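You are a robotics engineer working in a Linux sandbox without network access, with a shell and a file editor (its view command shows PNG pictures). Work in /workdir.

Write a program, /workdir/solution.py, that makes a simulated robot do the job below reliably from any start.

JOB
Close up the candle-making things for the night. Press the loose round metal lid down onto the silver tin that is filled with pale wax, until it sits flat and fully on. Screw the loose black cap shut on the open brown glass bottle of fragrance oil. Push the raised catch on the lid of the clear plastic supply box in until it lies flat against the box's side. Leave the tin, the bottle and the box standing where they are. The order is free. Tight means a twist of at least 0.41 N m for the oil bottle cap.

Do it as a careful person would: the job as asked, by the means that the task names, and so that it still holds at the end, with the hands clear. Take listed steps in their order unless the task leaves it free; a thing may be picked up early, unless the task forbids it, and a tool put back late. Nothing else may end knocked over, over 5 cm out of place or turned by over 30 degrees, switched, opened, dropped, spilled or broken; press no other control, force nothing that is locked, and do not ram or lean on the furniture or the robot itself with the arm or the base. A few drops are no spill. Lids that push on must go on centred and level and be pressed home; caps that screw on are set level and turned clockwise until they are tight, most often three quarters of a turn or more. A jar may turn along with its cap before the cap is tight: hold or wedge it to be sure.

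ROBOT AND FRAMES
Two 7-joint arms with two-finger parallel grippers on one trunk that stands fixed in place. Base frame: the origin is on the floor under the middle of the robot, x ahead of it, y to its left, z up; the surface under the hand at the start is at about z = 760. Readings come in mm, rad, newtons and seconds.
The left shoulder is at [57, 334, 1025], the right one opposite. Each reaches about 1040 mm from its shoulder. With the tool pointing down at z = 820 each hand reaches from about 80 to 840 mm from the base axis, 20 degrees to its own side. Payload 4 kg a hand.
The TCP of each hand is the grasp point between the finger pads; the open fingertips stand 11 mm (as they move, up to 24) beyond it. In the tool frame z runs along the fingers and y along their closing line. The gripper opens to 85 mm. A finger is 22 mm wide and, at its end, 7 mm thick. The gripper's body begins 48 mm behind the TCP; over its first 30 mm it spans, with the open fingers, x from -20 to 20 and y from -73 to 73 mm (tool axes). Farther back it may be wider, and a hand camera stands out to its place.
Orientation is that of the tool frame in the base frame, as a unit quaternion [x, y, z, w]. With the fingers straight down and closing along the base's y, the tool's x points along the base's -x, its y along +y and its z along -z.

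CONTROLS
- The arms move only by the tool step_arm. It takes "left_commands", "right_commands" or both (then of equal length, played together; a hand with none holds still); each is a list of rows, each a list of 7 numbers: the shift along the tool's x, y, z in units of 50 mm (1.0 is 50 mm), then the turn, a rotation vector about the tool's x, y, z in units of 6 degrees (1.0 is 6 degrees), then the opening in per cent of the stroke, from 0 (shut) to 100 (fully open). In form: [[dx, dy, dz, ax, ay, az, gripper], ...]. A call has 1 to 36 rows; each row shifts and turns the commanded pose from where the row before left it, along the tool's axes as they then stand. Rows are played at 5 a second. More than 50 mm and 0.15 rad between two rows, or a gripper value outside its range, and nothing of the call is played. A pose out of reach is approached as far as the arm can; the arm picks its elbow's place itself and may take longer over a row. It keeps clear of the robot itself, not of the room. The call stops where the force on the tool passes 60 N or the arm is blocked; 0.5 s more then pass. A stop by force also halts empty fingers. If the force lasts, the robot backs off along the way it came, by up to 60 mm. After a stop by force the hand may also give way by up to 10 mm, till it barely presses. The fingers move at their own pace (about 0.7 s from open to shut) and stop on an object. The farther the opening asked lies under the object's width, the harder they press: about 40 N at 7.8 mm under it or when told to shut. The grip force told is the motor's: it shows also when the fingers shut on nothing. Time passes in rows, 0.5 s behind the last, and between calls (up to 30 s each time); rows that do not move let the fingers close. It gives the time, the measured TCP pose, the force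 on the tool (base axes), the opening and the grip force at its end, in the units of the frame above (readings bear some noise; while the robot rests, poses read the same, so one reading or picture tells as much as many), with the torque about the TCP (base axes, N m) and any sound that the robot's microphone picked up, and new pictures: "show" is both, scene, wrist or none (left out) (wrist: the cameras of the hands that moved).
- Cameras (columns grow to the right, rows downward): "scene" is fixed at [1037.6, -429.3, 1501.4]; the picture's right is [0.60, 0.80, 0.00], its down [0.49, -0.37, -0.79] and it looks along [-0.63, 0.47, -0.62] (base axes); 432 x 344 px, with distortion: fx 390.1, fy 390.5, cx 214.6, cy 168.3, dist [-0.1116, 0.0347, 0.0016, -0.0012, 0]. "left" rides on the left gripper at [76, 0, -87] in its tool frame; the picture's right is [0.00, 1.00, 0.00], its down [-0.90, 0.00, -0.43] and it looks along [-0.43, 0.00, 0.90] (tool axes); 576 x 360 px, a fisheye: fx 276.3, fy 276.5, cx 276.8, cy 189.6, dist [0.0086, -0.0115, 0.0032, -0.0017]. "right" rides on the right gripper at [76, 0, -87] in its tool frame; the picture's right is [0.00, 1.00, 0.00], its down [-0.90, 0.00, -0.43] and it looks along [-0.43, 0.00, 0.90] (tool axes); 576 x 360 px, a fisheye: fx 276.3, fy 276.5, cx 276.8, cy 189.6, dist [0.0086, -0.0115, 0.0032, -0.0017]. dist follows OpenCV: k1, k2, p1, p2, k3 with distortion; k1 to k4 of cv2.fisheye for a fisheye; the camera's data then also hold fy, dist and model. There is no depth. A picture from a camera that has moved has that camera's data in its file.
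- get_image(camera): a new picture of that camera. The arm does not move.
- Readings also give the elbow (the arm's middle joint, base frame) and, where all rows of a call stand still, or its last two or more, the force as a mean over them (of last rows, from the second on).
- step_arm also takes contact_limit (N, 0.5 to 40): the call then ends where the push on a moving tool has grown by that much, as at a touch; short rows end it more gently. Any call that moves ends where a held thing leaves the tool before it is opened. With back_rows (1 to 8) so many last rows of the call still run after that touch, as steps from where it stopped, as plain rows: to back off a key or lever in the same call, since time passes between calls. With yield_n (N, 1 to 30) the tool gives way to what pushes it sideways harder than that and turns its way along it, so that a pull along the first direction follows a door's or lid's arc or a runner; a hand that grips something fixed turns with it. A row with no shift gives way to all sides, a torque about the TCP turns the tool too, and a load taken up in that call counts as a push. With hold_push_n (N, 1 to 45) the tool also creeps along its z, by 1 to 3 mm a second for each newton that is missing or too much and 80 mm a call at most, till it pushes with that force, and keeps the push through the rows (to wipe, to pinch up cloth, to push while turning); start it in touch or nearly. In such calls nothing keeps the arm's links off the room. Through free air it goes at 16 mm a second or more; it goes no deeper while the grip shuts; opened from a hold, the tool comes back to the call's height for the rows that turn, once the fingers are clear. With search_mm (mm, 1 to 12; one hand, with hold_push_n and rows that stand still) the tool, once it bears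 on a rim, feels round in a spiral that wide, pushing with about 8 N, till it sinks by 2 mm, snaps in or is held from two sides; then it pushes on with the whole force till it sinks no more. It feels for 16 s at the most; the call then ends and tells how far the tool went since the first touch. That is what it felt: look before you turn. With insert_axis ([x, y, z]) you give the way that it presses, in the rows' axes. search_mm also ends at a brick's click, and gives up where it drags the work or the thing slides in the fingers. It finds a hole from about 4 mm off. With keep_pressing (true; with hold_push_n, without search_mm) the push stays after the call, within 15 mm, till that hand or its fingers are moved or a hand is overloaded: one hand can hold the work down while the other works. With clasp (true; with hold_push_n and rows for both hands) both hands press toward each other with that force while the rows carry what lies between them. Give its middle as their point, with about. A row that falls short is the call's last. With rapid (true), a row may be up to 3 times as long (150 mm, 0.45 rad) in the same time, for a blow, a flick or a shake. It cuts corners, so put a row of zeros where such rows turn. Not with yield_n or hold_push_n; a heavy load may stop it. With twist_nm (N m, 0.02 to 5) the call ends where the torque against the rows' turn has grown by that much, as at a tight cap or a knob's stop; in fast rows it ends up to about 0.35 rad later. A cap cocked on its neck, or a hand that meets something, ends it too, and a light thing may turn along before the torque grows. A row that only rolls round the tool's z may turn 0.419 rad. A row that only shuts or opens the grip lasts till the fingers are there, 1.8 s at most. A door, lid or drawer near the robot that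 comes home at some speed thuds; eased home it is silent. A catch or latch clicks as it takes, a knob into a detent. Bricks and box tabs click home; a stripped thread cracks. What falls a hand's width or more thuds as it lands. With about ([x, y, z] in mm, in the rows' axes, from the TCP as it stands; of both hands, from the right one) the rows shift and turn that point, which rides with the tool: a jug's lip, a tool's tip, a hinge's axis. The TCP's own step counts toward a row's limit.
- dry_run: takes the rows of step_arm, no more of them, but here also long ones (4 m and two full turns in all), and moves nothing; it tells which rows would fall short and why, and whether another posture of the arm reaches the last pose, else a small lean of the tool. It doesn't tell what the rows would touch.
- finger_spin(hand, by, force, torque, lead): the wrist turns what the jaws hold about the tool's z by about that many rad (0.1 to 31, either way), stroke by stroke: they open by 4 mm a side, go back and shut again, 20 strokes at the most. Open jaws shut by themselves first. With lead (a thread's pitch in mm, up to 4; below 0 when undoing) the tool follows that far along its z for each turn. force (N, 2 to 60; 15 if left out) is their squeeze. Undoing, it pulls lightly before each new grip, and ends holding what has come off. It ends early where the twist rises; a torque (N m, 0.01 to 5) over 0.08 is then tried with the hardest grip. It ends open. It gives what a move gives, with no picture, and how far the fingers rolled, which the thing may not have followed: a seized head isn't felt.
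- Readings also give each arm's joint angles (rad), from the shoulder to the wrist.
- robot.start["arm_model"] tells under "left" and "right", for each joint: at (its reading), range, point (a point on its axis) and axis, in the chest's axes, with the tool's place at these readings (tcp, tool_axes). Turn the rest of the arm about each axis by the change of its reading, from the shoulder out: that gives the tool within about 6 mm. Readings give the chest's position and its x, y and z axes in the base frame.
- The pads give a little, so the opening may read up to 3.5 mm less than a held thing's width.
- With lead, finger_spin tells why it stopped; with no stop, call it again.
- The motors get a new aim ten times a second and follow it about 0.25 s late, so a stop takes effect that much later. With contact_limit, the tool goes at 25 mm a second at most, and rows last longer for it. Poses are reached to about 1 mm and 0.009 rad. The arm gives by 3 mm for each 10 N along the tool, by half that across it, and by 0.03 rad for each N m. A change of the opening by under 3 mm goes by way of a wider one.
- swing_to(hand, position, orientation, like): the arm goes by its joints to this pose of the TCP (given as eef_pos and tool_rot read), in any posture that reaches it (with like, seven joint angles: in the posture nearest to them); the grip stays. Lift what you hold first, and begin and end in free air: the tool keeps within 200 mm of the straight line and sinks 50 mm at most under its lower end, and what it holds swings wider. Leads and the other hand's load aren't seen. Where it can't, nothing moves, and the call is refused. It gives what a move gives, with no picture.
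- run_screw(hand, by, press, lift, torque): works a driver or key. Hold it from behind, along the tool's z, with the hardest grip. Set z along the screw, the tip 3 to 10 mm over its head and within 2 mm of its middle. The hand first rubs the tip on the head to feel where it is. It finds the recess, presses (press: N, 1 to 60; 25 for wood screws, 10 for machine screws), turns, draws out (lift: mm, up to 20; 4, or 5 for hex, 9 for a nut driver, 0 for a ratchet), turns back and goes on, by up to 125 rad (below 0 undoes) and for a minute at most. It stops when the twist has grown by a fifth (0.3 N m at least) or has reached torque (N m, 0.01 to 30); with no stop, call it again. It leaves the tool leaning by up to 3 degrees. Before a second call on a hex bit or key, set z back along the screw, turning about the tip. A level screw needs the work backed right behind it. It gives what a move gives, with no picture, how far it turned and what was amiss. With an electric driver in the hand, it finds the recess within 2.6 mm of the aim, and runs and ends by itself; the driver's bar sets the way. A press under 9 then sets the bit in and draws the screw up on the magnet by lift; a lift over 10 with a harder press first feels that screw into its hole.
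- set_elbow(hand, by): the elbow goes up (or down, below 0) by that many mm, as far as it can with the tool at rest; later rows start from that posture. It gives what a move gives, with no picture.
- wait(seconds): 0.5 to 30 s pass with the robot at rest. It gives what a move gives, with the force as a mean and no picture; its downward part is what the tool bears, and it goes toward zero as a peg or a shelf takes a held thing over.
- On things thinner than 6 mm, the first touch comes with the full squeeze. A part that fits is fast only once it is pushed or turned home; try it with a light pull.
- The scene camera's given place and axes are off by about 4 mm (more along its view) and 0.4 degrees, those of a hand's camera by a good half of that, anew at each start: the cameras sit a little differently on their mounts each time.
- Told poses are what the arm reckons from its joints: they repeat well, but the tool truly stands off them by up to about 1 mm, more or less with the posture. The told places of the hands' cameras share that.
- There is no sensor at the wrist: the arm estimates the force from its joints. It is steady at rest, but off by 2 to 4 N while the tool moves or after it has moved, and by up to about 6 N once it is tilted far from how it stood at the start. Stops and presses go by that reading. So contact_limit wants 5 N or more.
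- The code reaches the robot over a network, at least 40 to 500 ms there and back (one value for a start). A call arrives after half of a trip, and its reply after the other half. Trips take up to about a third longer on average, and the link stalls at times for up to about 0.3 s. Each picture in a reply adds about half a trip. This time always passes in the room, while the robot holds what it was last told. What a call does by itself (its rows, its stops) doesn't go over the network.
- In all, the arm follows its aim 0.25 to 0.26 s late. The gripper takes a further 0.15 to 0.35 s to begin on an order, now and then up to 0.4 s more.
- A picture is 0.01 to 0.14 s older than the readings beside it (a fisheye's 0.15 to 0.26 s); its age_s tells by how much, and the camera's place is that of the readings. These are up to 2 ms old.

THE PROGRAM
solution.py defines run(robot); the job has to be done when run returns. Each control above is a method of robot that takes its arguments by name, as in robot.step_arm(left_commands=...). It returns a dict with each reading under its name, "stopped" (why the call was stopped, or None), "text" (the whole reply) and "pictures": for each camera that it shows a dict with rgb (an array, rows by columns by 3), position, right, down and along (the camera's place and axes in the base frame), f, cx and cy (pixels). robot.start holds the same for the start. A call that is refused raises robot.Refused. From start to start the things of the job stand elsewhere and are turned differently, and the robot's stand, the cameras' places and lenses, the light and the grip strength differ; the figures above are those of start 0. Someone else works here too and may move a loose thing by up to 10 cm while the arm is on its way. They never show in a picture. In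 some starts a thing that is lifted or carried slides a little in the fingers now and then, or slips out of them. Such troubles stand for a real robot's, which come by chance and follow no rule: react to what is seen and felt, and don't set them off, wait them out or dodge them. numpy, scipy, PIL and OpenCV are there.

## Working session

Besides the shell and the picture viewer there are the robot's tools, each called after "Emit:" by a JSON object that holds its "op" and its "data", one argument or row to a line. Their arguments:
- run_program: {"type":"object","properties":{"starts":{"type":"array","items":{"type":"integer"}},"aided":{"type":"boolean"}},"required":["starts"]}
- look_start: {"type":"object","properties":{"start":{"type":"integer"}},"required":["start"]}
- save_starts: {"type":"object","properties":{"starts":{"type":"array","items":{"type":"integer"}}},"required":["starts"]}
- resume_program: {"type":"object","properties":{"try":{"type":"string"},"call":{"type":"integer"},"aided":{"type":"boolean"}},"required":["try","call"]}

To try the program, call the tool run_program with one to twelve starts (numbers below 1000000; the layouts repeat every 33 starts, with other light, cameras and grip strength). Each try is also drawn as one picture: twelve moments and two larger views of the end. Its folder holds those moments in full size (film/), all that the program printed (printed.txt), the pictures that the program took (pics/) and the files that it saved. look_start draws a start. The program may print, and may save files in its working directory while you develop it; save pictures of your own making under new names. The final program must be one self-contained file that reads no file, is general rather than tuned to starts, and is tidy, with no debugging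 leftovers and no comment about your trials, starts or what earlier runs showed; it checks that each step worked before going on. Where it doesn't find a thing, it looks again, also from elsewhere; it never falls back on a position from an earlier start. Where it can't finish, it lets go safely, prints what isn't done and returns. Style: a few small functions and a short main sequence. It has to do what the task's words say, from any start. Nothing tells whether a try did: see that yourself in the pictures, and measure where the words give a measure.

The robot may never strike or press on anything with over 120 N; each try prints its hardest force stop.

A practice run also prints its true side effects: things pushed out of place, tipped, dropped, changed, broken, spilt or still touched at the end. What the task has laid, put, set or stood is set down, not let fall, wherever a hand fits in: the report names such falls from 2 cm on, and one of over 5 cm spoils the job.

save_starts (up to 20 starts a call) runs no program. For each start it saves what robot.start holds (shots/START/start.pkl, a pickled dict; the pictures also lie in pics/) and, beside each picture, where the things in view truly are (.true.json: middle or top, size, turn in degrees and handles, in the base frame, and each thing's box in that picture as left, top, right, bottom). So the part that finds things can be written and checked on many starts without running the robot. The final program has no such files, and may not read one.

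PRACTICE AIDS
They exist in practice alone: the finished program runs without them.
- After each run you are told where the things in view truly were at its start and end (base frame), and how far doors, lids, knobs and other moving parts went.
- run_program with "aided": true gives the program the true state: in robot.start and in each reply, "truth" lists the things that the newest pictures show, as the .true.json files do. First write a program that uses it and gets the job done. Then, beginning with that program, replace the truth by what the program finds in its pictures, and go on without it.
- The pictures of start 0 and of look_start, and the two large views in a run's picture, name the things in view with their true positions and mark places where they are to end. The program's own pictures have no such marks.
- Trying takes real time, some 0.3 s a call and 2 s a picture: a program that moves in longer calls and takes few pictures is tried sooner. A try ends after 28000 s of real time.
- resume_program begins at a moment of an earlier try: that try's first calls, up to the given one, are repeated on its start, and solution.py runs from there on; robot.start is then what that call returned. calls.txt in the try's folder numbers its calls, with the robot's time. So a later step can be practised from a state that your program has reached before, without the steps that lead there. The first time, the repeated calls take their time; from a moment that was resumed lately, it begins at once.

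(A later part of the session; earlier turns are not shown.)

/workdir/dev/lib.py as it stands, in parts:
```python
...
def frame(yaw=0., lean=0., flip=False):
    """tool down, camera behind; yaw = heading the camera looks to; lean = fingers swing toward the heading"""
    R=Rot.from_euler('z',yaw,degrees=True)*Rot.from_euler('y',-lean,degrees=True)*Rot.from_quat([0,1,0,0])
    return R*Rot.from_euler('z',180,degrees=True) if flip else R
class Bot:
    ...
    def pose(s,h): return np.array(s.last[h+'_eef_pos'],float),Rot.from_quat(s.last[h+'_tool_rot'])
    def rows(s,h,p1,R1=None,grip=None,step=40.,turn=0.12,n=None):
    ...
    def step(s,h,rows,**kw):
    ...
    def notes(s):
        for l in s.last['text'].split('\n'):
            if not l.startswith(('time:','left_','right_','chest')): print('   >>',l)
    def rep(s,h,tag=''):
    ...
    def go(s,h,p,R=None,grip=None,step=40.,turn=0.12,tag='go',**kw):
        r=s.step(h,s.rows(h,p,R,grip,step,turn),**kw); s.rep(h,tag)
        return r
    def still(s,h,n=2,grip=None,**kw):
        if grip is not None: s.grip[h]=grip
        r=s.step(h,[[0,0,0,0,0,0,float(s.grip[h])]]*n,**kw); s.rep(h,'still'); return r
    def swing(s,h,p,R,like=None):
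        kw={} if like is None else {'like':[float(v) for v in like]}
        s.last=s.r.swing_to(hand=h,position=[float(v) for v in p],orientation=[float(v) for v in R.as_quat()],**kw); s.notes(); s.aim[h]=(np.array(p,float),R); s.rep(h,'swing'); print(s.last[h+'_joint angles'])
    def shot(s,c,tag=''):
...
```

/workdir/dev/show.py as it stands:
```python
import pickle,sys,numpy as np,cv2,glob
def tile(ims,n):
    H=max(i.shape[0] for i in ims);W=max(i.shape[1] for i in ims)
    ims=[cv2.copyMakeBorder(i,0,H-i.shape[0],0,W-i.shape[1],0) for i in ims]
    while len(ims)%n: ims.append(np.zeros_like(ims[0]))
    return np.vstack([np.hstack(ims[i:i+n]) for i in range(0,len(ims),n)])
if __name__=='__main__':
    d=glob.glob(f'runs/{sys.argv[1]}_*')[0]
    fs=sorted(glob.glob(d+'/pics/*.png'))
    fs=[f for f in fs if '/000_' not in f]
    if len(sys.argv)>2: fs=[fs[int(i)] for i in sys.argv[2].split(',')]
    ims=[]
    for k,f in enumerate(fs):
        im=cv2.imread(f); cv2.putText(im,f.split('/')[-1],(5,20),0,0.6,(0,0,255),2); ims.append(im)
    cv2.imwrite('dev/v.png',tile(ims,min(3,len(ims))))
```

```bash
cd /workdir; sed -i "s/('time:','left_','right_','chest')/('time:','left_','right_','chest','left joints','right joints')/" dev/lib.py; grep -v 'joints allow' runs/005_start3/printed.txt | cut -c1-190 | head -90; python3 dev/show.py 005 1,3,4,5,7,8,9,10,11
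```

```text
go l [580.2 200.2 831.9] err [ 0.2  0.2 -0.1] [ 0.   0.2 -0.2] F [2.4, -1.2, 1.0] T [0.21, 0.4, 0.13] op 85.1 0.1 t 1.8
still l [579.7 200.2 831.8] err [-0.3  0.2 -0.2] [ 0.   0.1 -0.2] F [0.7, -0.4, 1.2] T [0.19, 0.22, 0.09] op 85.1 0.1 t 2.8
still l [579.7 200.2 831.8] err [-0.3  0.2 -0.2] [ 0.   0.1 -0.2] F [0.9, -0.6, 1.3] T [0.2, 0.22, 0.04] op 85.1 0.1 t 3.8
go l [579.  300.  794.8] err [-1.   0.  -0.2] [-0.2  0.1 -0.2] F [1.8, -3.2, 0.4] T [0.54, 0.19, -0.01] op 85.1 0.1 t 5.0
still l [579.2 299.9 795.3] err [-0.8 -0.1  0.3] [ 0.   0.1 -0.2] F [1.9, -3.3, 1.7] T [0.55, 0.23, -0.05] op 85.1 0.2 t 6.2
   >> stopped in row 10 (left hand): the force on the tool changed by as much as was asked; the commanded pose now lies on the row's line, as far along as the tool got
go l [579.2 299.5 770.5] err [0. 0. 0.] [0. 0. 0.] F [-0.3, -2.6, 2.6] T [0.41, 0.04, -0.04] op 85.1 0.6 t 9.2
still l [579.6 299.6 770.5] err [0.4 0.1 0. ] [0. 0. 0.] F [0.4, -2.8, 1.3] T [0.35, 0.06, 0.03] op 85.1 0.1 t 10.2
go l [580.3 301.  795.4] err [0.3 1.  0.4] [-0.  -0.1  0. ] F [1.1, -2.3, 0.6] T [0.13, 0.26, -0.14] op 85.1 0.0 t 11.1
go l [580.3 300.8 795.2] err [0.3 0.8 0.2] [-0.  -0.1  0. ] F [1.5, -1.7, 0.7] T [0.09, 0.27, -0.11] op 70.4 0.0 t 12.3
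still l [580.3 300.8 795.2] err [0.3 0.8 0.2] [-0.  -0.1  0. ] F [1.9, -1.7, 0.9] T [0.04, 0.34, -0.09] op 70.4 0.0 t 13.5
   >> stopped in row 9 (left hand): the force on the tool changed by as much as was asked; the commanded pose now lies on the row's line, as far along as the tool got
go l [580.3 300.4 775.9] err [0. 0. 0.] [0. 0. 0.] F [0.0, -1.9, 1.1] T [0.26, 0.09, 0.13] op 70.4 0.4 t 15.9
still l [580.5 300.5 776. ] err [0.2 0.1 0.1] [0. 0. 0.] F [-0.2, -1.5, 0.9] T [0.22, 0.04, 0.14] op 70.4 0.4 t 17.0
go l [579.7 300.4 794.5] err [-0.3  0.4 -0.5] [-0.  -0.1  0. ] F [-0.2, -0.6, 0.9] T [0.21, 0.02, -0.05] op 70.4 0.0 t 17.9
go l [579.8 300.1 794.8] err [-0.2  0.1 -0.2] [-0.  -0.1  0. ] F [0.9, -1.2, 0.6] T [0.18, 0.21, -0.03] op 30.4 0.0 t 19.3
still l [579.8 300.  794.7] err [-0.2  0.  -0.3] [-0.  -0.1  0. ] F [1.2, -0.9, 1.2] T [0.15, 0.28, -0.04] op 30.4 0.1 t 20.6
   >> stopped in row 6 (left hand): the force on the tool changed by as much as was asked; the commanded pose now lies on the row's line, as far along as the tool got
go l [580.2 300.5 783.2] err [0. 0. 0.] [0. 0. 0.] F [0.7, -2.4, 3.2] T [0.31, 0.1, 0.02] op 30.4 0.1 t 22.3
still l [580.3 300.5 783.2] err [0.1 0.  0. ] [-0.  -0.1  0. ] F [0.5, -2.5, 2.4] T [0.31, -0.01, 0.01] op 30.4 0.1 t 23.3
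go l [580.2 299.9 795. ] err [ 0.2 -0.1  0. ] [-0.  -0.1  0. ] F [1.5, -2.2, 1.9] T [0.18, 0.2, 0.01] op 30.4 0.0 t 24.2
go l [580.1 299.9 795. ] err [ 0.1 -0.1  0. ] [-0.1 -0.1  0. ] F [1.6, -2.2, 1.9] T [0.18, 0.24, 0.04] op 0.0 23.7 t 25.6
still l [580.1 299.9 795. ] err [ 0.1 -0.1  0. ] [-0.1 -0.1  0. ] F [1.9, -1.9, 2.1] T [0.19, 0.28, 0.01] op 0.0 24.1 t 26.8
   >> stopped in row 7 (left hand): the force on the tool changed by as much as was asked; the commanded pose now lies on the row's line, as far along as the tool got
go l [579.9 299.8 783.5] err [0. 0. 0.] [0. 0. 0.] F [1.5, -1.2, 1.3] T [0.25, 0.31, -0.02] op 0.0 23.9 t 28.7
still l [580.  299.8 783.5] err [0.1 0.  0. ] [0. 0. 0.] F [1.4, -1.3, 0.3] T [0.26, 0.26, -0.03] op 0.0 23.8 t 29.8
go l [580.1 299.4 795.2] err [ 0.1 -0.6  0.2] [-0.1  0.  -0. ] F [0.7, -1.7, 0.6] T [0.26, 0.03, -0.11] op 0.0 24.2 t 30.6
go l [580.5 200.2 832.7] err [0.5 0.2 0.7] [-0.  -0.1  0.2] F [2.6, -2.0, 0.9] T [0.22, 0.46, 0.01] op 85.1 0.0 t 31.8
      truth {'name': 'lavender tin candle', 'centre': [712.0, 35.0, 782.0], 'yaw': 123.0, 'tilt': 0, 'foot_top_z': [760.0, 804.0]}
      truth {'name': 'tin lid', 'centre': [580.0, 200.0, 766.0], 'yaw': -90.0, 'tilt': 0, 'foot_top_z': [760.0, 772.0]}
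go l [580.1 199.9 778.7] err [ 0.1 -0.1 -0.3] [-0.1  0.1  0.1] F [1.7, -3.5, 1.3] T [0.48, 0.3, -0.09] op 85.1 0.0 t 33.4
still l [580.  200.1 778.9] err [ 0.   0.1 -0.1] [-0.1  0.   0.1] F [1.6, -3.6, 0.9] T [0.45, 0.29, -0.07] op 71.3 33.2 t 35.3
      truth {'name': 'lavender tin candle', 'centre': [712.0, 35.0, 782.0], 'yaw': 123.0, 'tilt': 0, 'foot_top_z': [760.0, 804.0]}
      truth {'name': 'tin lid', 'centre': [580.0, 201.0, 766.0], 'yaw': -90.0, 'tilt': 0, 'foot_top_z': [760.0, 773.0]}
go l [580.2 200.  850.7] err [0.2 0.  0.7] [-0.1  0.   0.1] F [1.3, -1.6, 0.9] T [0.21, 0.18, 0.02] op 71.3 32.7 t 37.1
      truth {'name': 'lavender tin candle', 'centre': [712.0, 35.0, 782.0], 'yaw': 123.0, 'tilt': 0, 'foot_top_z': [760.0, 804.0]}
      truth {'name': 'tin lid', 'centre': [580.0, 201.0, 837.0], 'yaw': -90.0, 'tilt': 0, 'foot_top_z': [831.0, 844.0]}
go l [713.   34.6 850.2] err [ 1.  -0.4  0.2] [-0.1  0.1  0.2] F [1.4, -1.6, 1.3] T [0.28, 0.22, -0.07] op 71.3 33.0 t 39.3
still l [712.9  34.7 850.4] err [ 0.9 -0.3  0.4] [-0.1  0.1  0.2] F [1.3, -1.4, 0.4] T [0.25, 0.25, -0.12] op 71.3 32.4 t 40.4
      truth {'name': 'lavender tin candle', 'centre': [712.0, 35.0, 782.0], 'yaw': 123.0, 'tilt': 0, 'foot_top_z': [760.0, 804.0]}
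      truth {'name': 'tin lid', 'centre': [713.0, 35.0, 838.0], 'yaw': -90.0, 'tilt': 0, 'foot_top_z': [831.0, 844.0]}
go l [713.5  35.6 828.2] err [1.5 0.6 0.2] [-0.1  0.   0.2] F [0.1, -3.4, 1.0] T [0.42, 0.01, -0.03] op 71.3 32.7 t 41.7
still l [713.3  35.4 827.9] err [ 1.3  0.4 -0.1] [-0.1  0.1  0.2] F [-0.2, -3.7, 0.7] T [0.43, -0.06, -0.02] op 71.3 32.6 t 42.7
      truth {'name': 'lavender tin candle', 'centre': [712.0, 35.0, 782.0], 'yaw': 123.0, 'tilt': 0, 'foot_top_z': [760.0, 804.0]}
      truth {'name': 'tin lid', 'centre': [714.0, 36.0, 815.0], 'yaw': -90.0, 'tilt': 0, 'foot_top_z': [809.0, 822.0]}
go l [713.4  35.6 825.7] err [ 1.4  0.6 -0.3] [-0.1  0.1  0.2] F [0.5, -2.5, 0.6] T [0.33, -0.03, 0.02] op 71.3 32.9 t 43.8
go l [713.5  35.3 824.8] err [1.5 0.3 0.3] [-0.1  0.   0.2] F [0.3, -2.9, -0.3] T [0.38, -0.04, 0.04] op 71.3 33.2 t 44.6
go l [713.4  35.1 823. ] err [1.4 0.1 0. ] [-0.1  0.1  0.2] F [0.7, -3.1, 0.2] T [0.34, 0.1, 0.04] op 71.3 33.2 t 45.4
go l [713.4  35.1 822.8] err [1.4 0.1 1.3] [-0.1  0.1  0.2] F [0.4, -3.3, 2.3] T [0.41, 0.09, 0.01] op 71.3 32.0 t 46.2
go l [713.4  35.1 822.7] err [1.4 0.1 2.7] [-0.2  0.1  0.2] F [0.1, -3.0, 5.4] T [0.38, 0.24, 0.02] op 71.3 32.8 t 47.1
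go l [713.5  35.1 822.6] err [1.5 0.1 4.1] [-0.2  0.   0.2] F [-0.8, -3.1, 6.5] T [0.42, 0.15, -0.04] op 71.3 33.0 t 47.9
go l [713.6  34.9 822.1] err [ 1.6 -0.1  5.1] [-0.3 -0.1  0.2] F [0.4, -2.5, 6.8] T [0.22, 0.14, -0.08] op 71.3 32.8 t 48.7
go l [714.   34.9 821.7] err [ 2.  -0.1  6.2] [-0.6 -0.2  0.2] F [0.1, -2.8, 8.1] T [0.22, 0.24, -0.01] op 71.3 33.3 t 49.5
go l [714.   34.5 818.4] err [ 2.  -0.5  4.4] [-0.3 -0.2  0.3] F [0.4, -1.5, 8.4] T [0.0, 0.26, 0.1] op 71.3 32.3 t 50.3
go l [713.9  34.4 818.4] err [ 1.9 -0.6  5.9] [-0.2 -0.2  0.3] F [1.4, -0.9, 9.6] T [0.06, 0.4, 0.09] op 71.3 32.4 t 51.2
go l [713.8  34.3 818.3] err [ 1.8 -0.7  7.3] [-0.1 -0.3  0.3] F [0.8, -1.0, 11.1] T [0.15, 0.34, 0.04] op 71.3 32.5 t 52.0
go l [713.9  34.3 818.2] err [ 1.9 -0.7  8.7] [-0.1 -0.3  0.3] F [0.5, -0.9, 13.1] T [0.26, 0.36, 0.07] op 71.3 33.2 t 52.8
go l [714.   34.3 818.1] err [ 2.  -0.7 10.1] [-0.  -0.5  0.3] F [-0.1, -1.0, 14.5] T [0.31, 0.37, 0.08] op 71.3 32.9 t 53.6
go l [714.2  34.5 817.7] err [ 2.2 -0.5 11.2] [-0.1 -0.5  0.2] F [-1.3, -0.3, 16.0] T [0.32, 0.4, 0.02] op 71.3 32.8 t 54.4
      truth {'name': 'lavender tin candle', 'centre': [712.0, 35.0, 782.0], 'yaw': 123.0, 'tilt': 0, 'foot_top_z': [760.0, 804.0]}
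      truth {'name': 'tin lid', 'centre': [715.0, 35.0, 806.0], 'yaw': -90.0, 'tilt': 12, 'foot_top_z': [792.0, 820.0]}
still l [714.   34.5 818. ] err [ 2.  -0.5 11.5] [-0.  -0.5  0.3] F [2.2, -0.6, 1.1] T [0.1, 0.3, -0.01] op 85.1 0.2 t 57.0
go l [712.9  35.2 869.8] err [ 0.9  0.2 -0.2] [0.  0.1 0.3] F [1.2, -0.6, 0.5] T [0.11, 0.33, -0.04] op 85.1 0.2 t 58.0
      truth {'name': 'lavender tin candle', 'centre': [712.0, 35.0, 782.0], 'yaw': 123.0, 'tilt': 0, 'foot_top_z': [760.0, 804.0]}
      truth {'name': 'tin lid', 'centre': [714.0, 35.0, 806.0], 'yaw': -89.0, 'tilt': 11, 'foot_top_z': [792.0, 820.0]}
still l [712.6  35.  870.1] err [0.6 0.  0.1] [ 0.1 -0.   0.3] F [1.3, -0.6, 1.0] T [0.05, 0.32, -0.06] op 0.0 26.7 t 60.0
go l [714.   35.  840.7] err [2.  0.  0.7] [0.1 0.1 0.3] F [1.8, -3.4, 1.4] T [0.36, 0.39, -0.01] op 0.0 26.8 t 61.5
   >> heard: snap
   >> stopped in row 9 (left hand): the force on the tool changed by as much as was asked; the commanded pose now lies on the row's line, as far along as the tool got
go l [713.8  35.1 831. ] err [0. 0. 0.] [0. 0. 0.] F [0.2, -2.0, 1.9] T [0.26, 0.02, -0.01] op 0.0 22.6 t 63.9
still l [713.9  35.  831. ] err [ 0.1 -0.1  0. ] [ 0.  -0.1 -0. ] F [0.6, -2.3, 3.0] T [0.32, 0.11, 0.03] op 0.0 23.3 t 65.7
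still l [714.5  34.8 830.3] err [0. 0. 0.] [0. 0. 0.] F [-9.4, 3.0, 39.4] T [0.32, 0.51, 0.02] op 0.0 22.8 t 68.4
      truth {'name': 'lavender tin candle', 'centre': [713.0, 34.0, 782.0], 'yaw': 123.0, 'tilt': 0, 'foot_top_z': [760.0, 804.0]}
      truth {'name': 'tin lid', 'centre': [713.0, 35.0, 801.0], 'yaw': -88.0, 'tilt': 0, 'foot_top_z': [795.0, 808.0]}
go l [711.5  35.7 836.7] err [ -0.5   0.7 -33.3] [ 0.1  0.5 -0. ] F [0.9, -2.9, -1.0] T [0.41, 0.18, -0.02] op 0.0 26.5 t 69.4
still l [710.9  34.8 837.5] err [ -1.1  -0.2 -32.5] [ 0.1  0.5 -0. ] F [2.1, -1.8, -0.2] T [0.2, 0.35, -0.06] op 84.7 0.1 t 71.4
      truth {'name': 'lavender tin candle', 'centre': [713.0, 35.0, 782.0], 'yaw': 123.0, 'tilt': 0, 'foot_top_z': [760.0, 804.0]}
      truth {'name': 'tin lid', 'centre': [713.0, 35.0, 802.0], 'yaw': -88.0, 'tilt': 0, 'foot_top_z': [795.0, 808.0]}
go l [500.4 301.  921.9] err [  0.4   1.  -28.1] [0.2 0.3 0. ] F [1.6, -2.0, 0.4] T [0.25, 0.26, 0.06] op 84.7 0.0 t 74.2
go r [ 589.8 -220.6  900.3] err [-0.2 -0.6  0.3] [ 0.2  0.1 -0.2] F [0.3, -0.1, 1.6] T [-0.25, 0.06, -0.03] op 0.0 20.2 t 76.6
go r [ 580.3 -220.8  851. ] err [ 0.3 -0.8  1. ] [ 0.1  0.1 -0.2] F [0.5, -0.3, 1.1] T [-0.03, -0.03, -0.08] op 0.0 19.7 t 77.6
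      truth {'name': 'supply box catch', 'centre': [598.0, -220.0, 813.0], 'handles': [[590.0, -220.0, 813.0]], 'pivot': [606.0, -220.0, 812.0], 'now': 80.0}
go r [ 580.3 -221.   841.6] err [ 0.3 -1.  -0.4] [ 0.1  0.1 -0.2] F [1.7, 0.0, 1.9] T [0.02, 0.03, 0.02] op 0.0 19.7 t 79.4
go r [ 580.1 -220.8  839.3] err [ 0.1 -0.8  0.3] [ 0.1  0.1 -0.2] F [1.4, 0.6, 1.8] T [-0.16, 0.04, 0.11] op 0.0 20.1 t 80.2
go r [ 580.  -220.9  835.9] err [ 0.  -0.9 -0.1] [ 0.1  0.1 -0.2] F [0.6, -0.1, 3.8] T [-0.02, 0.07, 0.05] op 0.0 23.1 t 81.1
go r [ 580.  -220.8  833.2] err [ 0.  -0.8  0.2] [ 0.2  0.1 -0.2] F [1.2, -1.3, 2.7] T [0.04, 0.05, 0.04] op 0.0 23.2 t 81.9
go r [ 580.2 -221.   830.2] err [ 0.2 -1.   0.2] [ 0.1  0.1 -0.2] F [0.8, -1.6, 2.3] T [0.08, 0.0, -0.02] op 0.0 22.6 t 82.7
go r [ 579.9 -221.3  827.2] err [-0.1 -1.3  0.2] [ 0.1  0.1 -0.2] F [0.8, -0.9, 2.4] T [-0.01, 0.1, 0.09] op 0.0 22.6 t 83.5
go r [ 580.2 -220.   823.5] err [ 0.2  0.  -0.5] [ 0.1  0.2 -0.2] F [0.1, -0.7, 0.5] T [-0.04, -0.06, 0.09] op 0.0 20.0 t 84.4
go r [ 580.3 -220.3  820.7] err [ 0.3 -0.3 -0.3] [ 0.1  0.2 -0.2] F [0.2, -1.2, 1.6] T [0.05, 0.0, -0.02] op 0.0 19.4 t 85.2
```

View /workdir/dev/v.png

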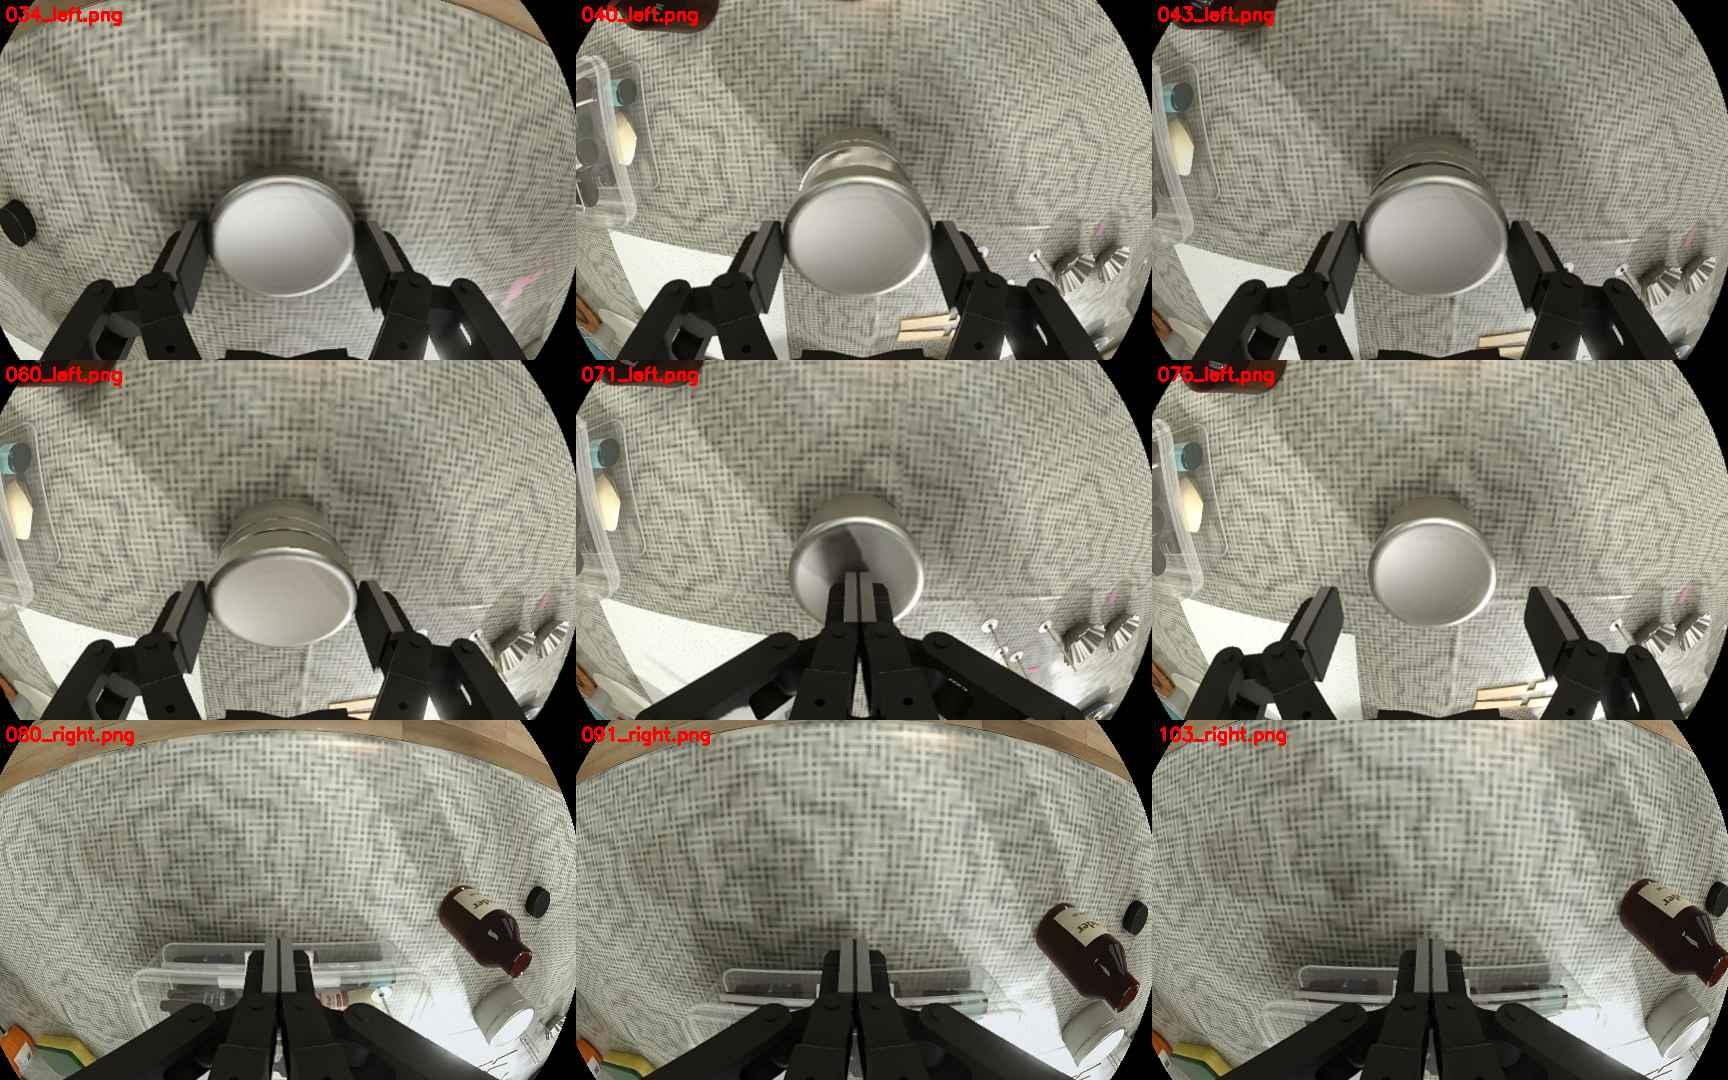

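```bash
cd /workdir; cat >> dev/lib.py <<'E'
from scipy.optimize import least_squares
CHEST=np.array([0,0,1025.])
def rodr(v): return cv2.Rodrigues(np.asarray(v,float))[0]
def fk(m,q):
    R=np.eye(3);t=np.zeros(3);pts=[]
    for a,p,ax,qi in zip(m['at'],m['point'],m['axis'],q):
        p=np.array(p);pts.append(R@p+t+CHEST)
        r=rodr(np.array(ax)*(qi-a)); t=R@(p-r@p)+t; R=R@r
    return R@m['tcp']+t+CHEST,R@np.array(m['tool_axes']).T,pts
def ik(m,p,R,pref=(0,0.9,-0.7,1.2,0,1.0,0),w=(0.3,0.5,1,0.1,0.5,0.2,0.5),seeds=None):
    lo,hi=np.array(m['range']).T; Rm=R.as_matrix(); best=[]
    def res(q):
        t,Q,_=fk(m,q)
        return np.r_[(t-p),cv2.Rodrigues(Q@Rm.T)[0].ravel()*200,np.array(w)*(q-pref)]
    for j5,j6,j7 in seeds or [(0,1,0),(0,-1,0),(1.5,1,-1.5),(-1.5,1,1.5),(1.5,-1,-1.5),(-1.5,-1,1.5),(0,1,2.5),(0,1,-2.5)]:
        q=np.array(pref,float);q[4:]=j5,j6,j7
        s=least_squares(res,q,bounds=(lo+0.15,hi-0.15),max_nfev=40)
        best.append((s.cost,s.x,np.linalg.norm(s.fun[:6])))
    best.sort(key=lambda b:b[0]); return best[0]
E
cat > dev/k1.py <<'E'
exec(open('dev/lib.py').read())
np.set_printoptions(precision=2,suppress=True,linewidth=200)
import time
for s in range(0,33,3):
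    d=pickle.load(open(f'shots/{s}/start.pkl','rb')); print(s,d['left_joint angles'],d['right_joint angles'])
d=pickle.load(open('shots/3/start.pkl','rb'))
M=d['arm_model']
for h,p,R in [('left',[588,-75,790],frame(-45,78,True)),('left',[795,12,790],frame(-60,78,True)),('left',[700,100,790],frame(-10,78,True)),('left',[600,100,790],frame(-30,78,True)),('right',[819,156,790],frame(50,78,True)),('right',[588,-75,850],frame(25,25,True)),('right',[795,12,850],frame(25,25,True)),('right',[795,12,850],frame(55,25,True)),('right',[795,12,850],frame(-5,25,True)),('left',[828,285,830],frame(0,25,True)),('left',[795,51,830],frame(-20,25,True))]:
    t=time.time();c,q,e=ik(M[h],np.array(p,float),R); print(h,p,round(c,2),round(e,2),q,fk(M[h],q)[2][3],round(time.time()-t,2))
E
python3 dev/k1.py
```

```text
0 [-0.597, 0.101, 0.157, 1.719, -0.016, 1.321, -2.384] [-0.641, 0.525, -1.302, 1.426, 0.504, 1.564, 2.517]
3 [-0.047, 0.574, -0.735, 1.318, 0.379, 1.393, 2.471] [-0.7, 0.682, -1.232, 1.428, 0.642, 1.473, 2.623]
6 [0.318, 0.387, -0.375, 1.283, 0.14, 1.496, 2.466] [-0.702, 0.452, -1.525, 1.52, 0.454, 1.595, 2.335]
9 [-0.243, 0.452, -0.789, 1.367, 0.316, 1.452, 2.609] [-0.527, 0.569, -1.178, 1.525, 0.527, 1.401, 2.456]
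12 [-0.159, 0.175, -0.588, 1.538, 0.096, 1.457, 2.709] [-0.105, 0.305, -0.731, 1.459, 0.204, 1.454, 2.515]
15 [-0.08, 0.22, -0.574, 1.499, 0.119, 1.459, 2.646] [-0.646, 0.599, -1.419, 1.417, 0.592, 1.614, 2.429]
18 [-0.031, 0.234, -0.524, 1.566, 0.119, 1.374, 2.637] [-0.321, 0.552, -0.969, 1.454, 0.456, 1.375, 2.475]
21 [2.337, -0.756, 1.388, 1.52, 0.752, 1.731, 2.274] [0.021, 0.361, -0.653, 1.482, 0.222, 1.37, 2.456]
24 [-0.93, 0.087, -0.087, 1.553, 0.005, 1.499, -2.299] [0.099, 0.358, -0.553, 1.478, 0.19, 1.356, 2.473]
27 [-0.813, 0.096, 0.002, 1.688, 0.0, 1.358, -2.327] [-0.103, 0.321, -0.763, 1.415, 0.22, 1.491, 2.491]
30 [-0.653, 0.4, 0.286, 1.379, -0.112, 1.377, -2.203] [0.119, 0.367, -0.572, 1.382, 0.194, 1.447, 2.457]
left [588, -75, 790] 0.2 0.0 [ 0.13  1.36 -0.55  1.99  0.34 -1.29  0.57] [ 467.93  283.28 1117.49] 0.24
left [795, 12, 790] 0.42 0.03 [-0.12  1.41 -0.44  1.18  1.44 -0.79 -0.45] [ 471.72  383.8  1093.73] 0.27
left [700, 100, 790] 0.21 0.07 [ 0.15  1.3  -0.43  1.94 -0.18 -1.5   0.4 ] [ 461.35  273.6  1138.43] 0.23
left [600, 100, 790] 0.26 0.0 [-0.16  1.4  -0.51  2.22  0.39 -1.54  0.65] [ 468.4   400.15 1098.66] 0.25
right [819, 156, 790] 0.19 0.0 [ 0.16  1.51 -0.64  1.01  0.86 -0.49  0.03] [ 475.31 -268.23 1053.37] 0.25
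right [588, -75, 850] 0.18 0.01 [ 0.25  0.65 -0.3   1.78  0.6   0.34 -0.54] [ 308.17 -272.41 1359.94] 0.26
right [795, 12, 850] 0.08 0.0 [ 0.29  1.16 -0.51  0.71  0.57  0.92 -0.23] [ 429.87 -226.67 1197.08] 0.22
right [795, 12, 850] 0.07 0.0 [ 0.21  1.25 -0.63  0.53  0.38  1.07  0.51] [ 450.28 -253.54 1162.62] 0.23
right [795, 12, 850] 0.21 0.0 [ 0.43  1.22 -0.46  0.54  0.75  1.12 -0.84] [ 421.49 -171.72 1171.16] 0.26
left [828, 285, 830] 0.1 0.0 [-0.11  1.06 -0.46  1.    0.62  0.75 -0.41] [ 422.73  377.37 1233.11] 0.24
left [795, 51, 830] 0.09 0.0 [ 0.19  1.11 -0.49  0.9   0.6   0.8  -0.32] [ 429.5   265.79 1216.  ] 0.23
```

```bash
cd /workdir; cat > dev/e3.py <<'E'
def hd(a): return np.array([np.cos(np.radians(a)),np.sin(np.radians(a)),0])
def run(robot):
    b=Bot(robot); M=robot.start['arm_model']; L,R='left','right'
    bot=np.array([782,15,840.]);cap=np.array([680,30,766.])
    lean=22; head=25
    F=frame(head,lean,True)
    tip=cap+3*hd(head); tip[2]=761+11*np.sin(np.radians(lean))
    tcp=tip-F.apply([0,0,23.2]); G=F.inv().apply(cap-tcp); print('G',G)
    p=tcp+[0,0,150]
    b.swing(R,p,F,ik(M[R],p,F)[1])
    b.go(R,tcp+[0,0,40],F,grip=55); b.shot(R,'cap')
    b.go(R,tcp,step=10); b.still(R,2,0); b.shot(R,'oil')
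    b.go(R,tcp+[0,0,130]); b.shot(R,'oil')
    H=frame(-25,78,True); z=H.apply([0,0,1]); hp=np.array([782,15,793.])-10*z
    p=hp-80*z+[0,0,100]-60*hd(-25)
    b.go(R,tcp+[0,-100,150])
    b.swing(L,p,H,ik(M[L],p,H)[1])
    b.shot(L,'oil'); b.shot(R,'oil'); b.shot('scene','oil')
    b.go(L,hp-70*z,grip=75); b.shot(L,'oil'); 
    b.go(L,hp,step=10); b.shot(L,'oil'); b.still(L,2,0); b.shot(L,'oil')
    def at(c,a,l=lean):
        F=frame(a,l,True); return np.array(c)-F.apply(G),F
    b.go(R,*at([782,15,900],head)); b.shot(R,'oil'); b.shot(L,'oil')
    b.go(R,*at([782,15,853],head-0)); b.still(R); b.shot(R,'oil'); b.shot(L,'oil'); b.shot('scene','oil')
    for zz in np.arange(848,832,-1.5):
        r=b.go(R,*at([782,15,zz],head))
        if r['right_ft_force'][2]>9: break
    b.shot(L,'oil')
E
cat dev/lib.py dev/e3.py > solution.py
```

```text
(no output)
```

Emit:
{"op": "run_program", "data": {
  "starts": [7],
  "aided": true
}}

```text
start 7: the program ran to its end; ended at 65 s after 39 calls; force stops 0; side effects: scent bottle is still touched; scent bottle/cap is still touched; picture: runs/006_start7/film.png
truly, at the start (base frame, mm): lavender tin candle middle [783.0, 149.0, 782.0], turned -172.0 degrees; fragrance oil bottle middle [782.0, 15.0, 800.0], turned -152.0 degrees; supply box catch middle [698.0, -220.0, 813.0], turned to 80.0 degrees (shut 0.0, open 80.0); dye bottle cap middle [737.0, -217.0, 805.0], turned -178.0 degrees; dye bottle middle [737.0, -200.0, 805.0], turned -178.0 degrees; dye bottle middle [738.0, -272.0, 805.0], turned -176.0 degrees; dye bottle cap middle [739.0, -289.0, 805.0], turned -176.0 degrees; supply box lid middle [769.0, -220.0, 829.0], turned to -0.0 degrees (shut 0.0, open 115.0); long tealight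 wick middle [738.0, -148.0, 810.0], turned -90.0 degrees; dye bottle middle [727.0, -216.0, 774.0], turned -178.0 degrees; dye bottle cap middle [727.0, -233.0, 774.0], turned -178.0 degrees; dye bottle middle [729.0, -277.0, 774.0], turned 3.0 degrees; dye bottle cap middle [730.0, -294.0, 774.0], turned 3.0 degrees; dye bottle cap middle [734.0, -172.0, 774.0], turned 172.0 degrees; lift-out tray middle [770.0, -220.0, 804.0], turned -90.0 degrees; dye bottle middle [737.0, -155.0, 774.0], turned 172.0 degrees
truly, at the end (base frame, mm): lavender tin candle middle [783.0, 149.0, 782.0], turned -172.0 degrees; fragrance oil bottle middle [783.0, 15.0, 800.0], turned -152.0 degrees; supply box catch middle [698.0, -220.0, 813.0], turned to 80.0 degrees (shut 0.0, open 80.0); oil bottle cap middle [783.0, 15.0, 840.0], turned -90.0 degrees; tabbed wick middle [886.0, 146.0, 790.0], turned -90.0 degrees; long tealight wick middle [738.0, -148.0, 810.0], turned -90.0 degrees; beeswax lump middle [775.0, -151.0, 774.0], turned -90.0 degrees; dye bottle middle [737.0, -155.0, 774.0], turned 172.0 degrees; dye bottle middle [779.0, -181.0, 805.0], turned 12.0 degrees; dye bottle cap middle [734.0, -172.0, 774.0], turned 172.0 degrees; tin lid middle [680.0, 200.0, 766.0], turned -90.0 degrees; tabbed wick middle [922.0, 171.0, 790.0], turned -90.0 degrees; dye bottle middle [809.0, -199.0, 805.0], turned 0.0 degrees; dye bottle cap middle [782.0, -198.0, 805.0], turned 12.0 degrees; dye bottle middle [737.0, -200.0, 805.0], turned -178.0 degrees; dye bottle middle [806.0, -202.0, 774.0], turned 180.0 degrees
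truly, parts that move: supply box catch turns from 0 (shut) to 80 (open) degrees: 80 at the start, 80 to 80 on the way, 80 at the end; supply box lid turns from 0 (shut) to 115 (open) degrees: -0 at the start, -0 to -0 on the way, -0 at the end

still r [776.8  12.5 873.3] err [-0.  -0.1 -0.3] [-0.1  0.   0.2] F [1.0, 0.1, 0.0] T [0.02, 0.04, -0.14] op 29.6 38.8 t 48.5
      truth {'name': 'fragrance oil bottle', 'centre': [783.0, 15.0, 800.0], 'yaw': -152.0, 'tilt': 0, 'foot_top_z': [760.0, 840.0]}
      truth {'name': 'oil bottle cap', 'centre': [783.0, 15.0, 853.0], 'yaw': -90.0, 'tilt': 0, 'foot_top_z': [847.0, 859.0]}
      truth {'name': 'fragrance oil bottle', 'centre': [783.0, 15.0, 800.0], 'yaw': -152.0, 'tilt': 0, 'foot_top_z': [760.0, 840.0]}
      truth {'name': 'oil bottle cap', 'centre': [782.0, 15.0, 853.0], 'yaw': -90.0, 'tilt': 0, 'foot_top_z': [846.0, 859.0]}
      truth {'name': 'fragrance oil bottle', 'centre': [783.0, 15.0, 800.0], 'yaw': -152.0, 'tilt': 0, 'foot_top_z': [760.0, 840.0]}
      truth {'name': 'oil bottle cap', 'centre': [782.0, 15.0, 853.0], 'yaw': -90.0, 'tilt': 0, 'foot_top_z': [846.0, 859.0]}
go r [777.   12.4 868.6] err [ 0.2 -0.2 -0. ] [-0.2  0.1  0. ] F [0.3, -0.9, 0.9] T [0.21, 0.02, -0.16] op 29.6 38.7 t 51.8
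go r [777.1  12.6 867.3] err [0.3 0.  0.2] [-0.2 -0.   0. ] F [0.6, 0.6, -0.2] T [0.07, 0.03, -0.25] op 29.6 38.6 t 53.0
go r [777.1  12.9 865.3] err [ 0.3  0.3 -0.3] [-0.2 -0.   0. ] F [1.6, -0.6, -0.3] T [0.26, 0.15, -0.1] op 29.6 38.8 t 54.1
go r [777.2  12.8 864.6] err [0.4 0.2 0.5] [-0.2 -0.   0. ] F [1.0, 0.0, 0.0] T [0.17, 0.14, -0.13] op 29.6 39.0 t 55.3
go r [777.   12.9 863.1] err [0.2 0.3 0.5] [-0.2 -0.   0. ] F [1.4, -0.8, 0.2] T [0.23, 0.2, -0.09] op 29.6 38.7 t 56.4
go r [777.5  12.8 860.9] err [ 0.7  0.2 -0.2] [-0.1  0.1  0.1] F [0.8, -1.1, 0.4] T [0.27, 0.1, -0.06] op 29.6 38.7 t 57.6
go r [777.5  12.9 860.9] err [0.7 0.3 1.3] [-0.   0.   0.1] F [0.4, -1.0, 2.5] T [0.26, 0.12, -0.03] op 29.6 39.2 t 59.5
go r [777.5  12.8 860.9] err [0.7 0.2 2.8] [0.1 0.  0.1] F [-0.8, -0.9, 3.5] T [0.22, 0.05, -0.06] op 29.6 39.7 t 60.8
go r [777.3  12.8 860.8] err [0.5 0.2 4.2] [ 0.1 -0.2  0.1] F [0.5, -0.5, 5.6] T [0.23, 0.06, -0.06] op 29.6 39.2 t 61.9
go r [777.4  12.9 860.8] err [0.6 0.3 5.7] [ 0.1 -0.2  0.1] F [-1.0, -1.5, 7.5] T [0.27, 0.0, -0.03] op 29.6 38.9 t 63.1
go r [777.4  12.9 860.8] err [0.6 0.3 7.2] [ 0.1 -0.3  0.1] F [-1.0, -1.4, 8.4] T [0.27, -0.02, -0.04] op 29.6 38.6 t 64.3
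      truth {'name': 'fragrance oil bottle', 'centre': [783.0, 15.0, 800.0], 'yaw': -152.0, 'tilt': 0, 'foot_top_z': [760.0, 840.0]}
      truth {'name': 'oil bottle cap', 'centre': [783.0, 15.0, 840.0], 'yaw': -90.0, 'tilt': 0, 'foot_top_z': [833.0, 846.0]}
```

```bash
cd /workdir; grep -v 'truth' runs/006_start7/printed.txt | cut -c1-170 | head -19; tail -3 runs/006_start7/calls.txt | cut -c1-200; python3 dev/show.py 006 0,1,3,4,5,6,8,9,10,11,12,13
```

```text
G [-2.45214969e+00 -2.86241133e-14  2.12608820e+01]
swing r [675.2  27.8 936.5] err [ 0.4  0.2 -0.1] [-0.2 -0.   0. ] F [0.5, -1.0, 3.2] T [0.22, 0.08, 0.13] op 85.0 0.1 t 9.4
[0.337, 0.836, -0.457, 1.089, 0.496, 0.929, -0.384]
go r [674.7  28.2 828.1] err [-0.1  0.6  1.5] [-0.1  0.   0.2] F [1.7, -0.5, -0.4] T [0.12, 0.21, -0.04] op 47.2 0.0 t 11.0
go r [674.8  27.5 786.2] err [-0.  -0.1 -0.4] [-0.2  0.1  0. ] F [0.9, -0.3, 1.7] T [0.11, 0.1, -0.04] op 47.2 0.0 t 13.5
still r [675.   27.5 786.9] err [ 0.2 -0.1  0.3] [-0.1  0.1  0.1] F [0.1, 0.0, 0.5] T [0.17, -0.07, -0.07] op 29.6 38.7 t 15.6
go r [674.9  27.8 917.3] err [0.1 0.2 0.7] [-0.1  0.1  0.1] F [0.1, -0.5, 0.5] T [0.15, -0.11, -0.05] op 29.6 39.0 t 18.2
go r [675.3 -71.5 936.1] err [ 0.5  0.9 -0.5] [-0.2 -0.   0. ] F [0.8, -0.5, 0.7] T [0.12, -0.03, -0.1] op 29.6 38.6 t 21.2
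swing l [647.6  77.8 911.7] err [-0.2  0.2 -0. ] [-0.   0.2  0.1] F [-3.8, 1.4, -2.1] T [0.02, -0.47, -0.21] op 85.0 0.1 t 30.8
[-0.007, 0.984, -0.527, 2.206, 0.028, -1.304, 0.44]
go l [711.2  47.8 809.6] err [ 0.1 -0.3 -0. ] [-0.  -0.2  0.2] F [-4.6, -1.4, -1.2] T [0.04, -0.35, 0.3] op 64.4 0.1 t 34.8
go l [772.6  19.1 795.5] err [-0.5 -0.   0.4] [-0.  -0.2  0.2] F [-4.0, -1.5, -0.9] T [0.0, -0.43, 0.27] op 64.4 0.1 t 38.0
still l [773.3  19.  796.1] err [ 0.2 -0.1  1. ] [-0.1  0.1  0.1] F [-4.6, -0.2, 0.5] T [-0.05, -0.38, 0.08] op 39.8 38.6 t 41.2
go r [777.1  14.  920.3] err [ 0.3  1.4 -0.3] [-0.1  0.1  0.1] F [0.3, -0.3, -0.7] T [0.26, -0.06, -0.08] op 29.6 39.5 t 43.6
go r [777.6  13.7 873.9] err [0.8 1.1 0.3] [-0.2 -0.   0. ] F [0.2, 0.3, 0.3] T [0.07, -0.04, -0.12] op 29.6 38.6 t 46.4
still r [776.8  12.5 873.3] err [-0.  -0.1 -0.3] [-0.1  0.   0.2] F [1.0, 0.1, 0.0] T [0.02, 0.04, -0.14] op 29.6 38.8 t 48.5
go r [777.   12.4 868.6] err [ 0.2 -0.2 -0. ] [-0.2  0.1  0. ] F [0.3, -0.9, 0.9] T [0.21, 0.02, -0.16] op 29.6 38.7 t 51.8
go r [777.1  12.6 867.3] err [0.3 0.  0.2] [-0.2 -0.   0. ] F [0.6, 0.6, -0.2] T [0.07, 0.03, -0.25] op 29.6 38.6 t 53.0
go r [777.1  12.9 865.3] err [ 0.3  0.3 -0.3] [-0.2 -0.   0. ] F [1.6, -0.6, -0.3] T [0.26, 0.15, -0.1] op 29.6 38.8 t 54.1
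37 63.1 s step_arm
38 64.3 s step_arm
39 64.8 s get_image
```

View /workdir/dev/v.png

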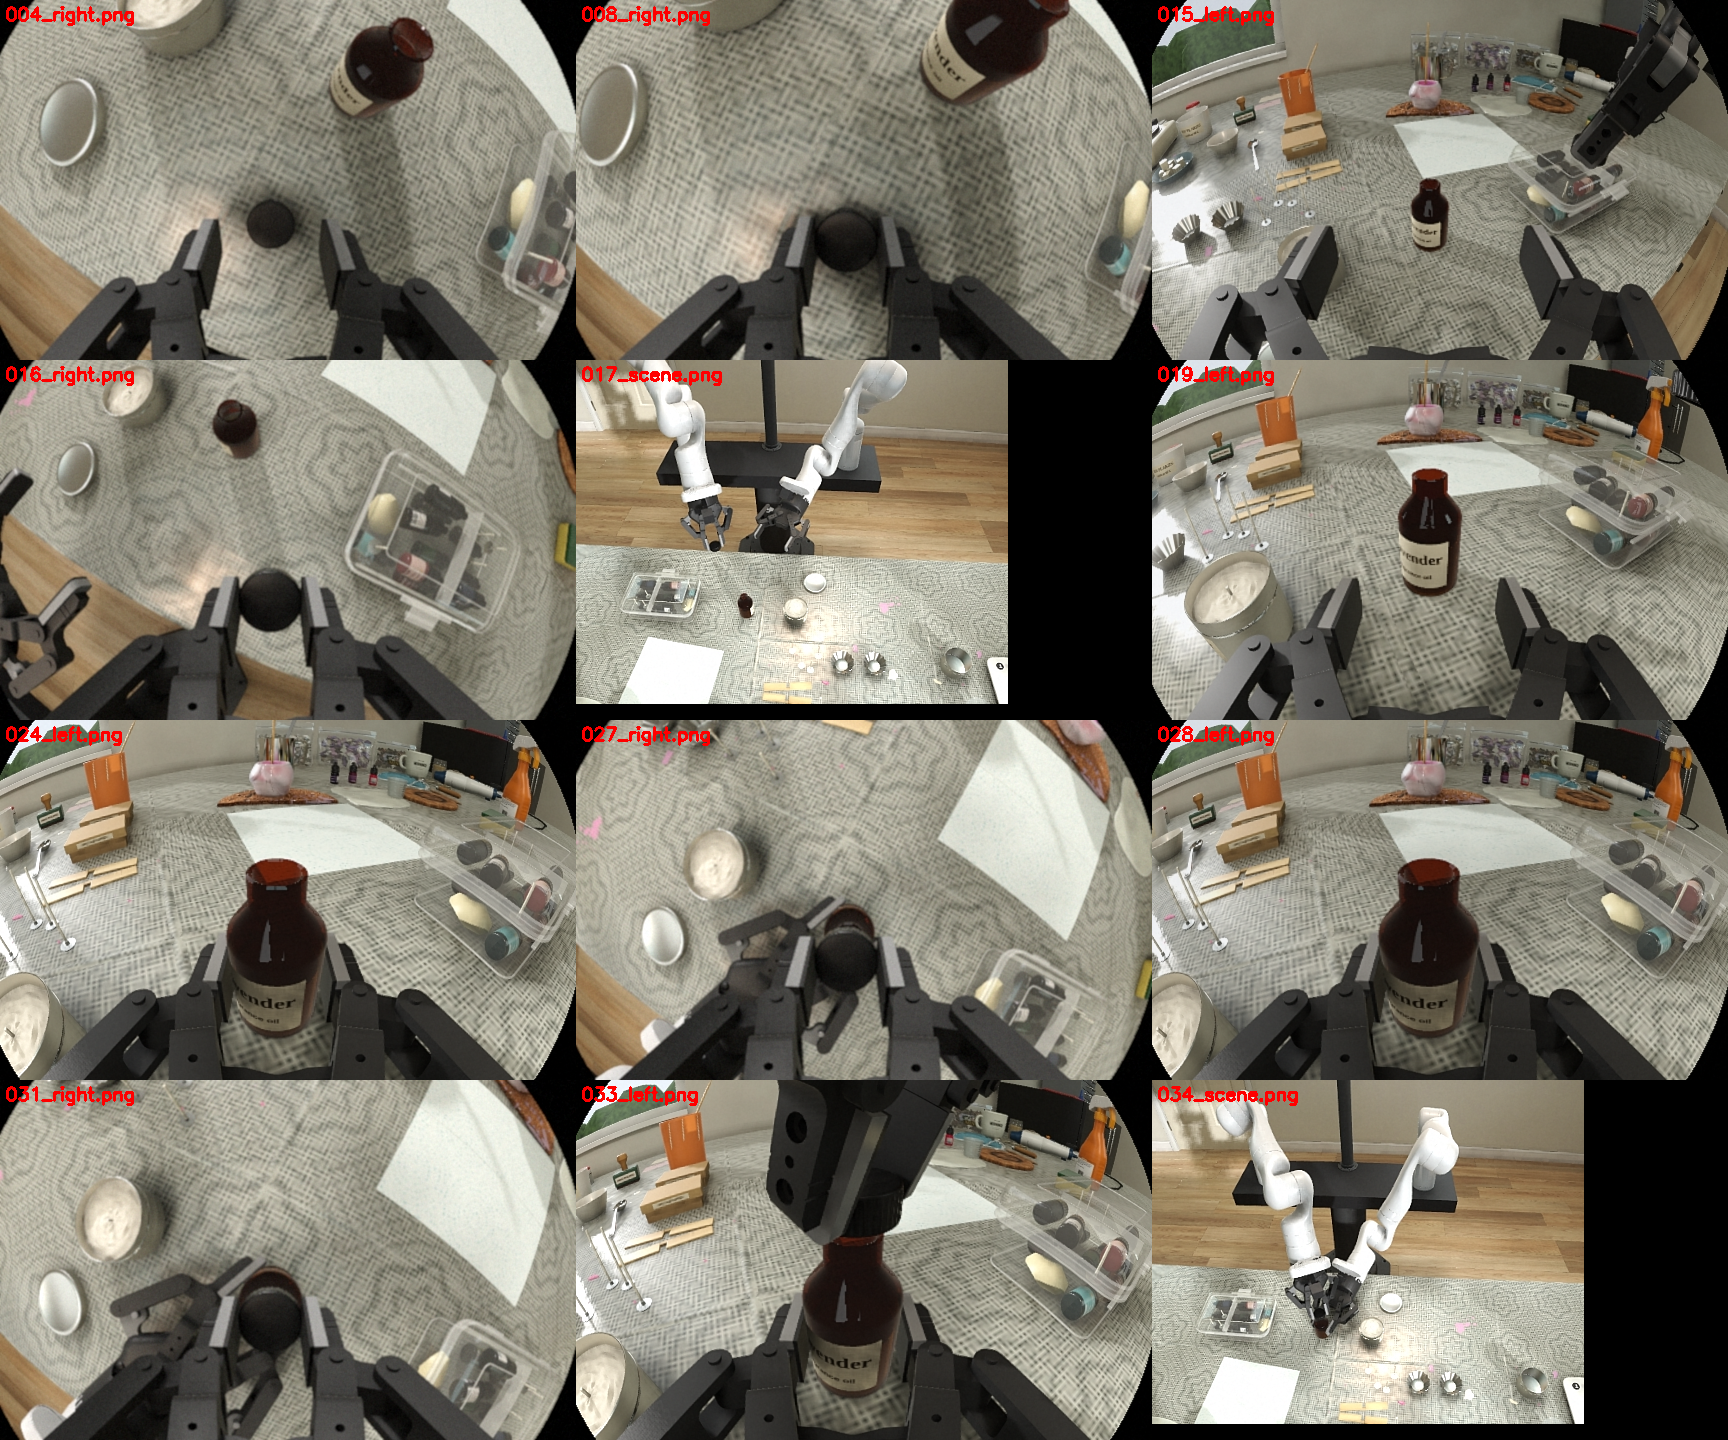

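```bash
cd /workdir; cat > dev/e4.py <<'E'
def run(robot):
    b=Bot(robot); L,R='left','right'
    lean=22; head=25; G=np.array([-2.45,0,21.26])
    b.grip={L:0.,R:0.}
    def at(c,a,l=lean):
        F=frame(a,l,True); return np.array(c)-F.apply(G),F
    b.aim[R]=at([782,15,833],head)
    def arc(c,a0,a1,d=5,**kw):
        n=int(np.ceil(abs(a1-a0)/d)); rows=[]
        for a in np.linspace(a0,a1,n+1)[1:]: rows+=b.rows(R,*at(c,a),n=1)
        r=b.step(R,rows,**kw); p,F=b.pose(R); x=F.apply([0,0,1])
        print('arc',a0,a1,'head',round(np.degrees(np.arctan2(x[1],x[0])),1),'cap',np.round(p+F.apply(G),1),'F',r['right_ft_force'],'Tz',r['right_torque'][2],'L',r['left_torque'][2],r['left_ft_force'],'op',r['right_opening'])
    c=np.array([782.5,15,833])
    for a in range(25,-5,-15): arc(c,a,a-15)
    b.shot(L,'oil')
    for k in range(7):
        b.still(R,1,50)
        c[2]=838
        arc(c,-5,55); b.still(R,1,0)
        c[2]=833
        for a in range(55,-5,-20): arc(c,a,a-20)
        b.shot(L,'oil')
E
cat dev/lib.py dev/e4.py > solution.py
```

```text
(no output)
```

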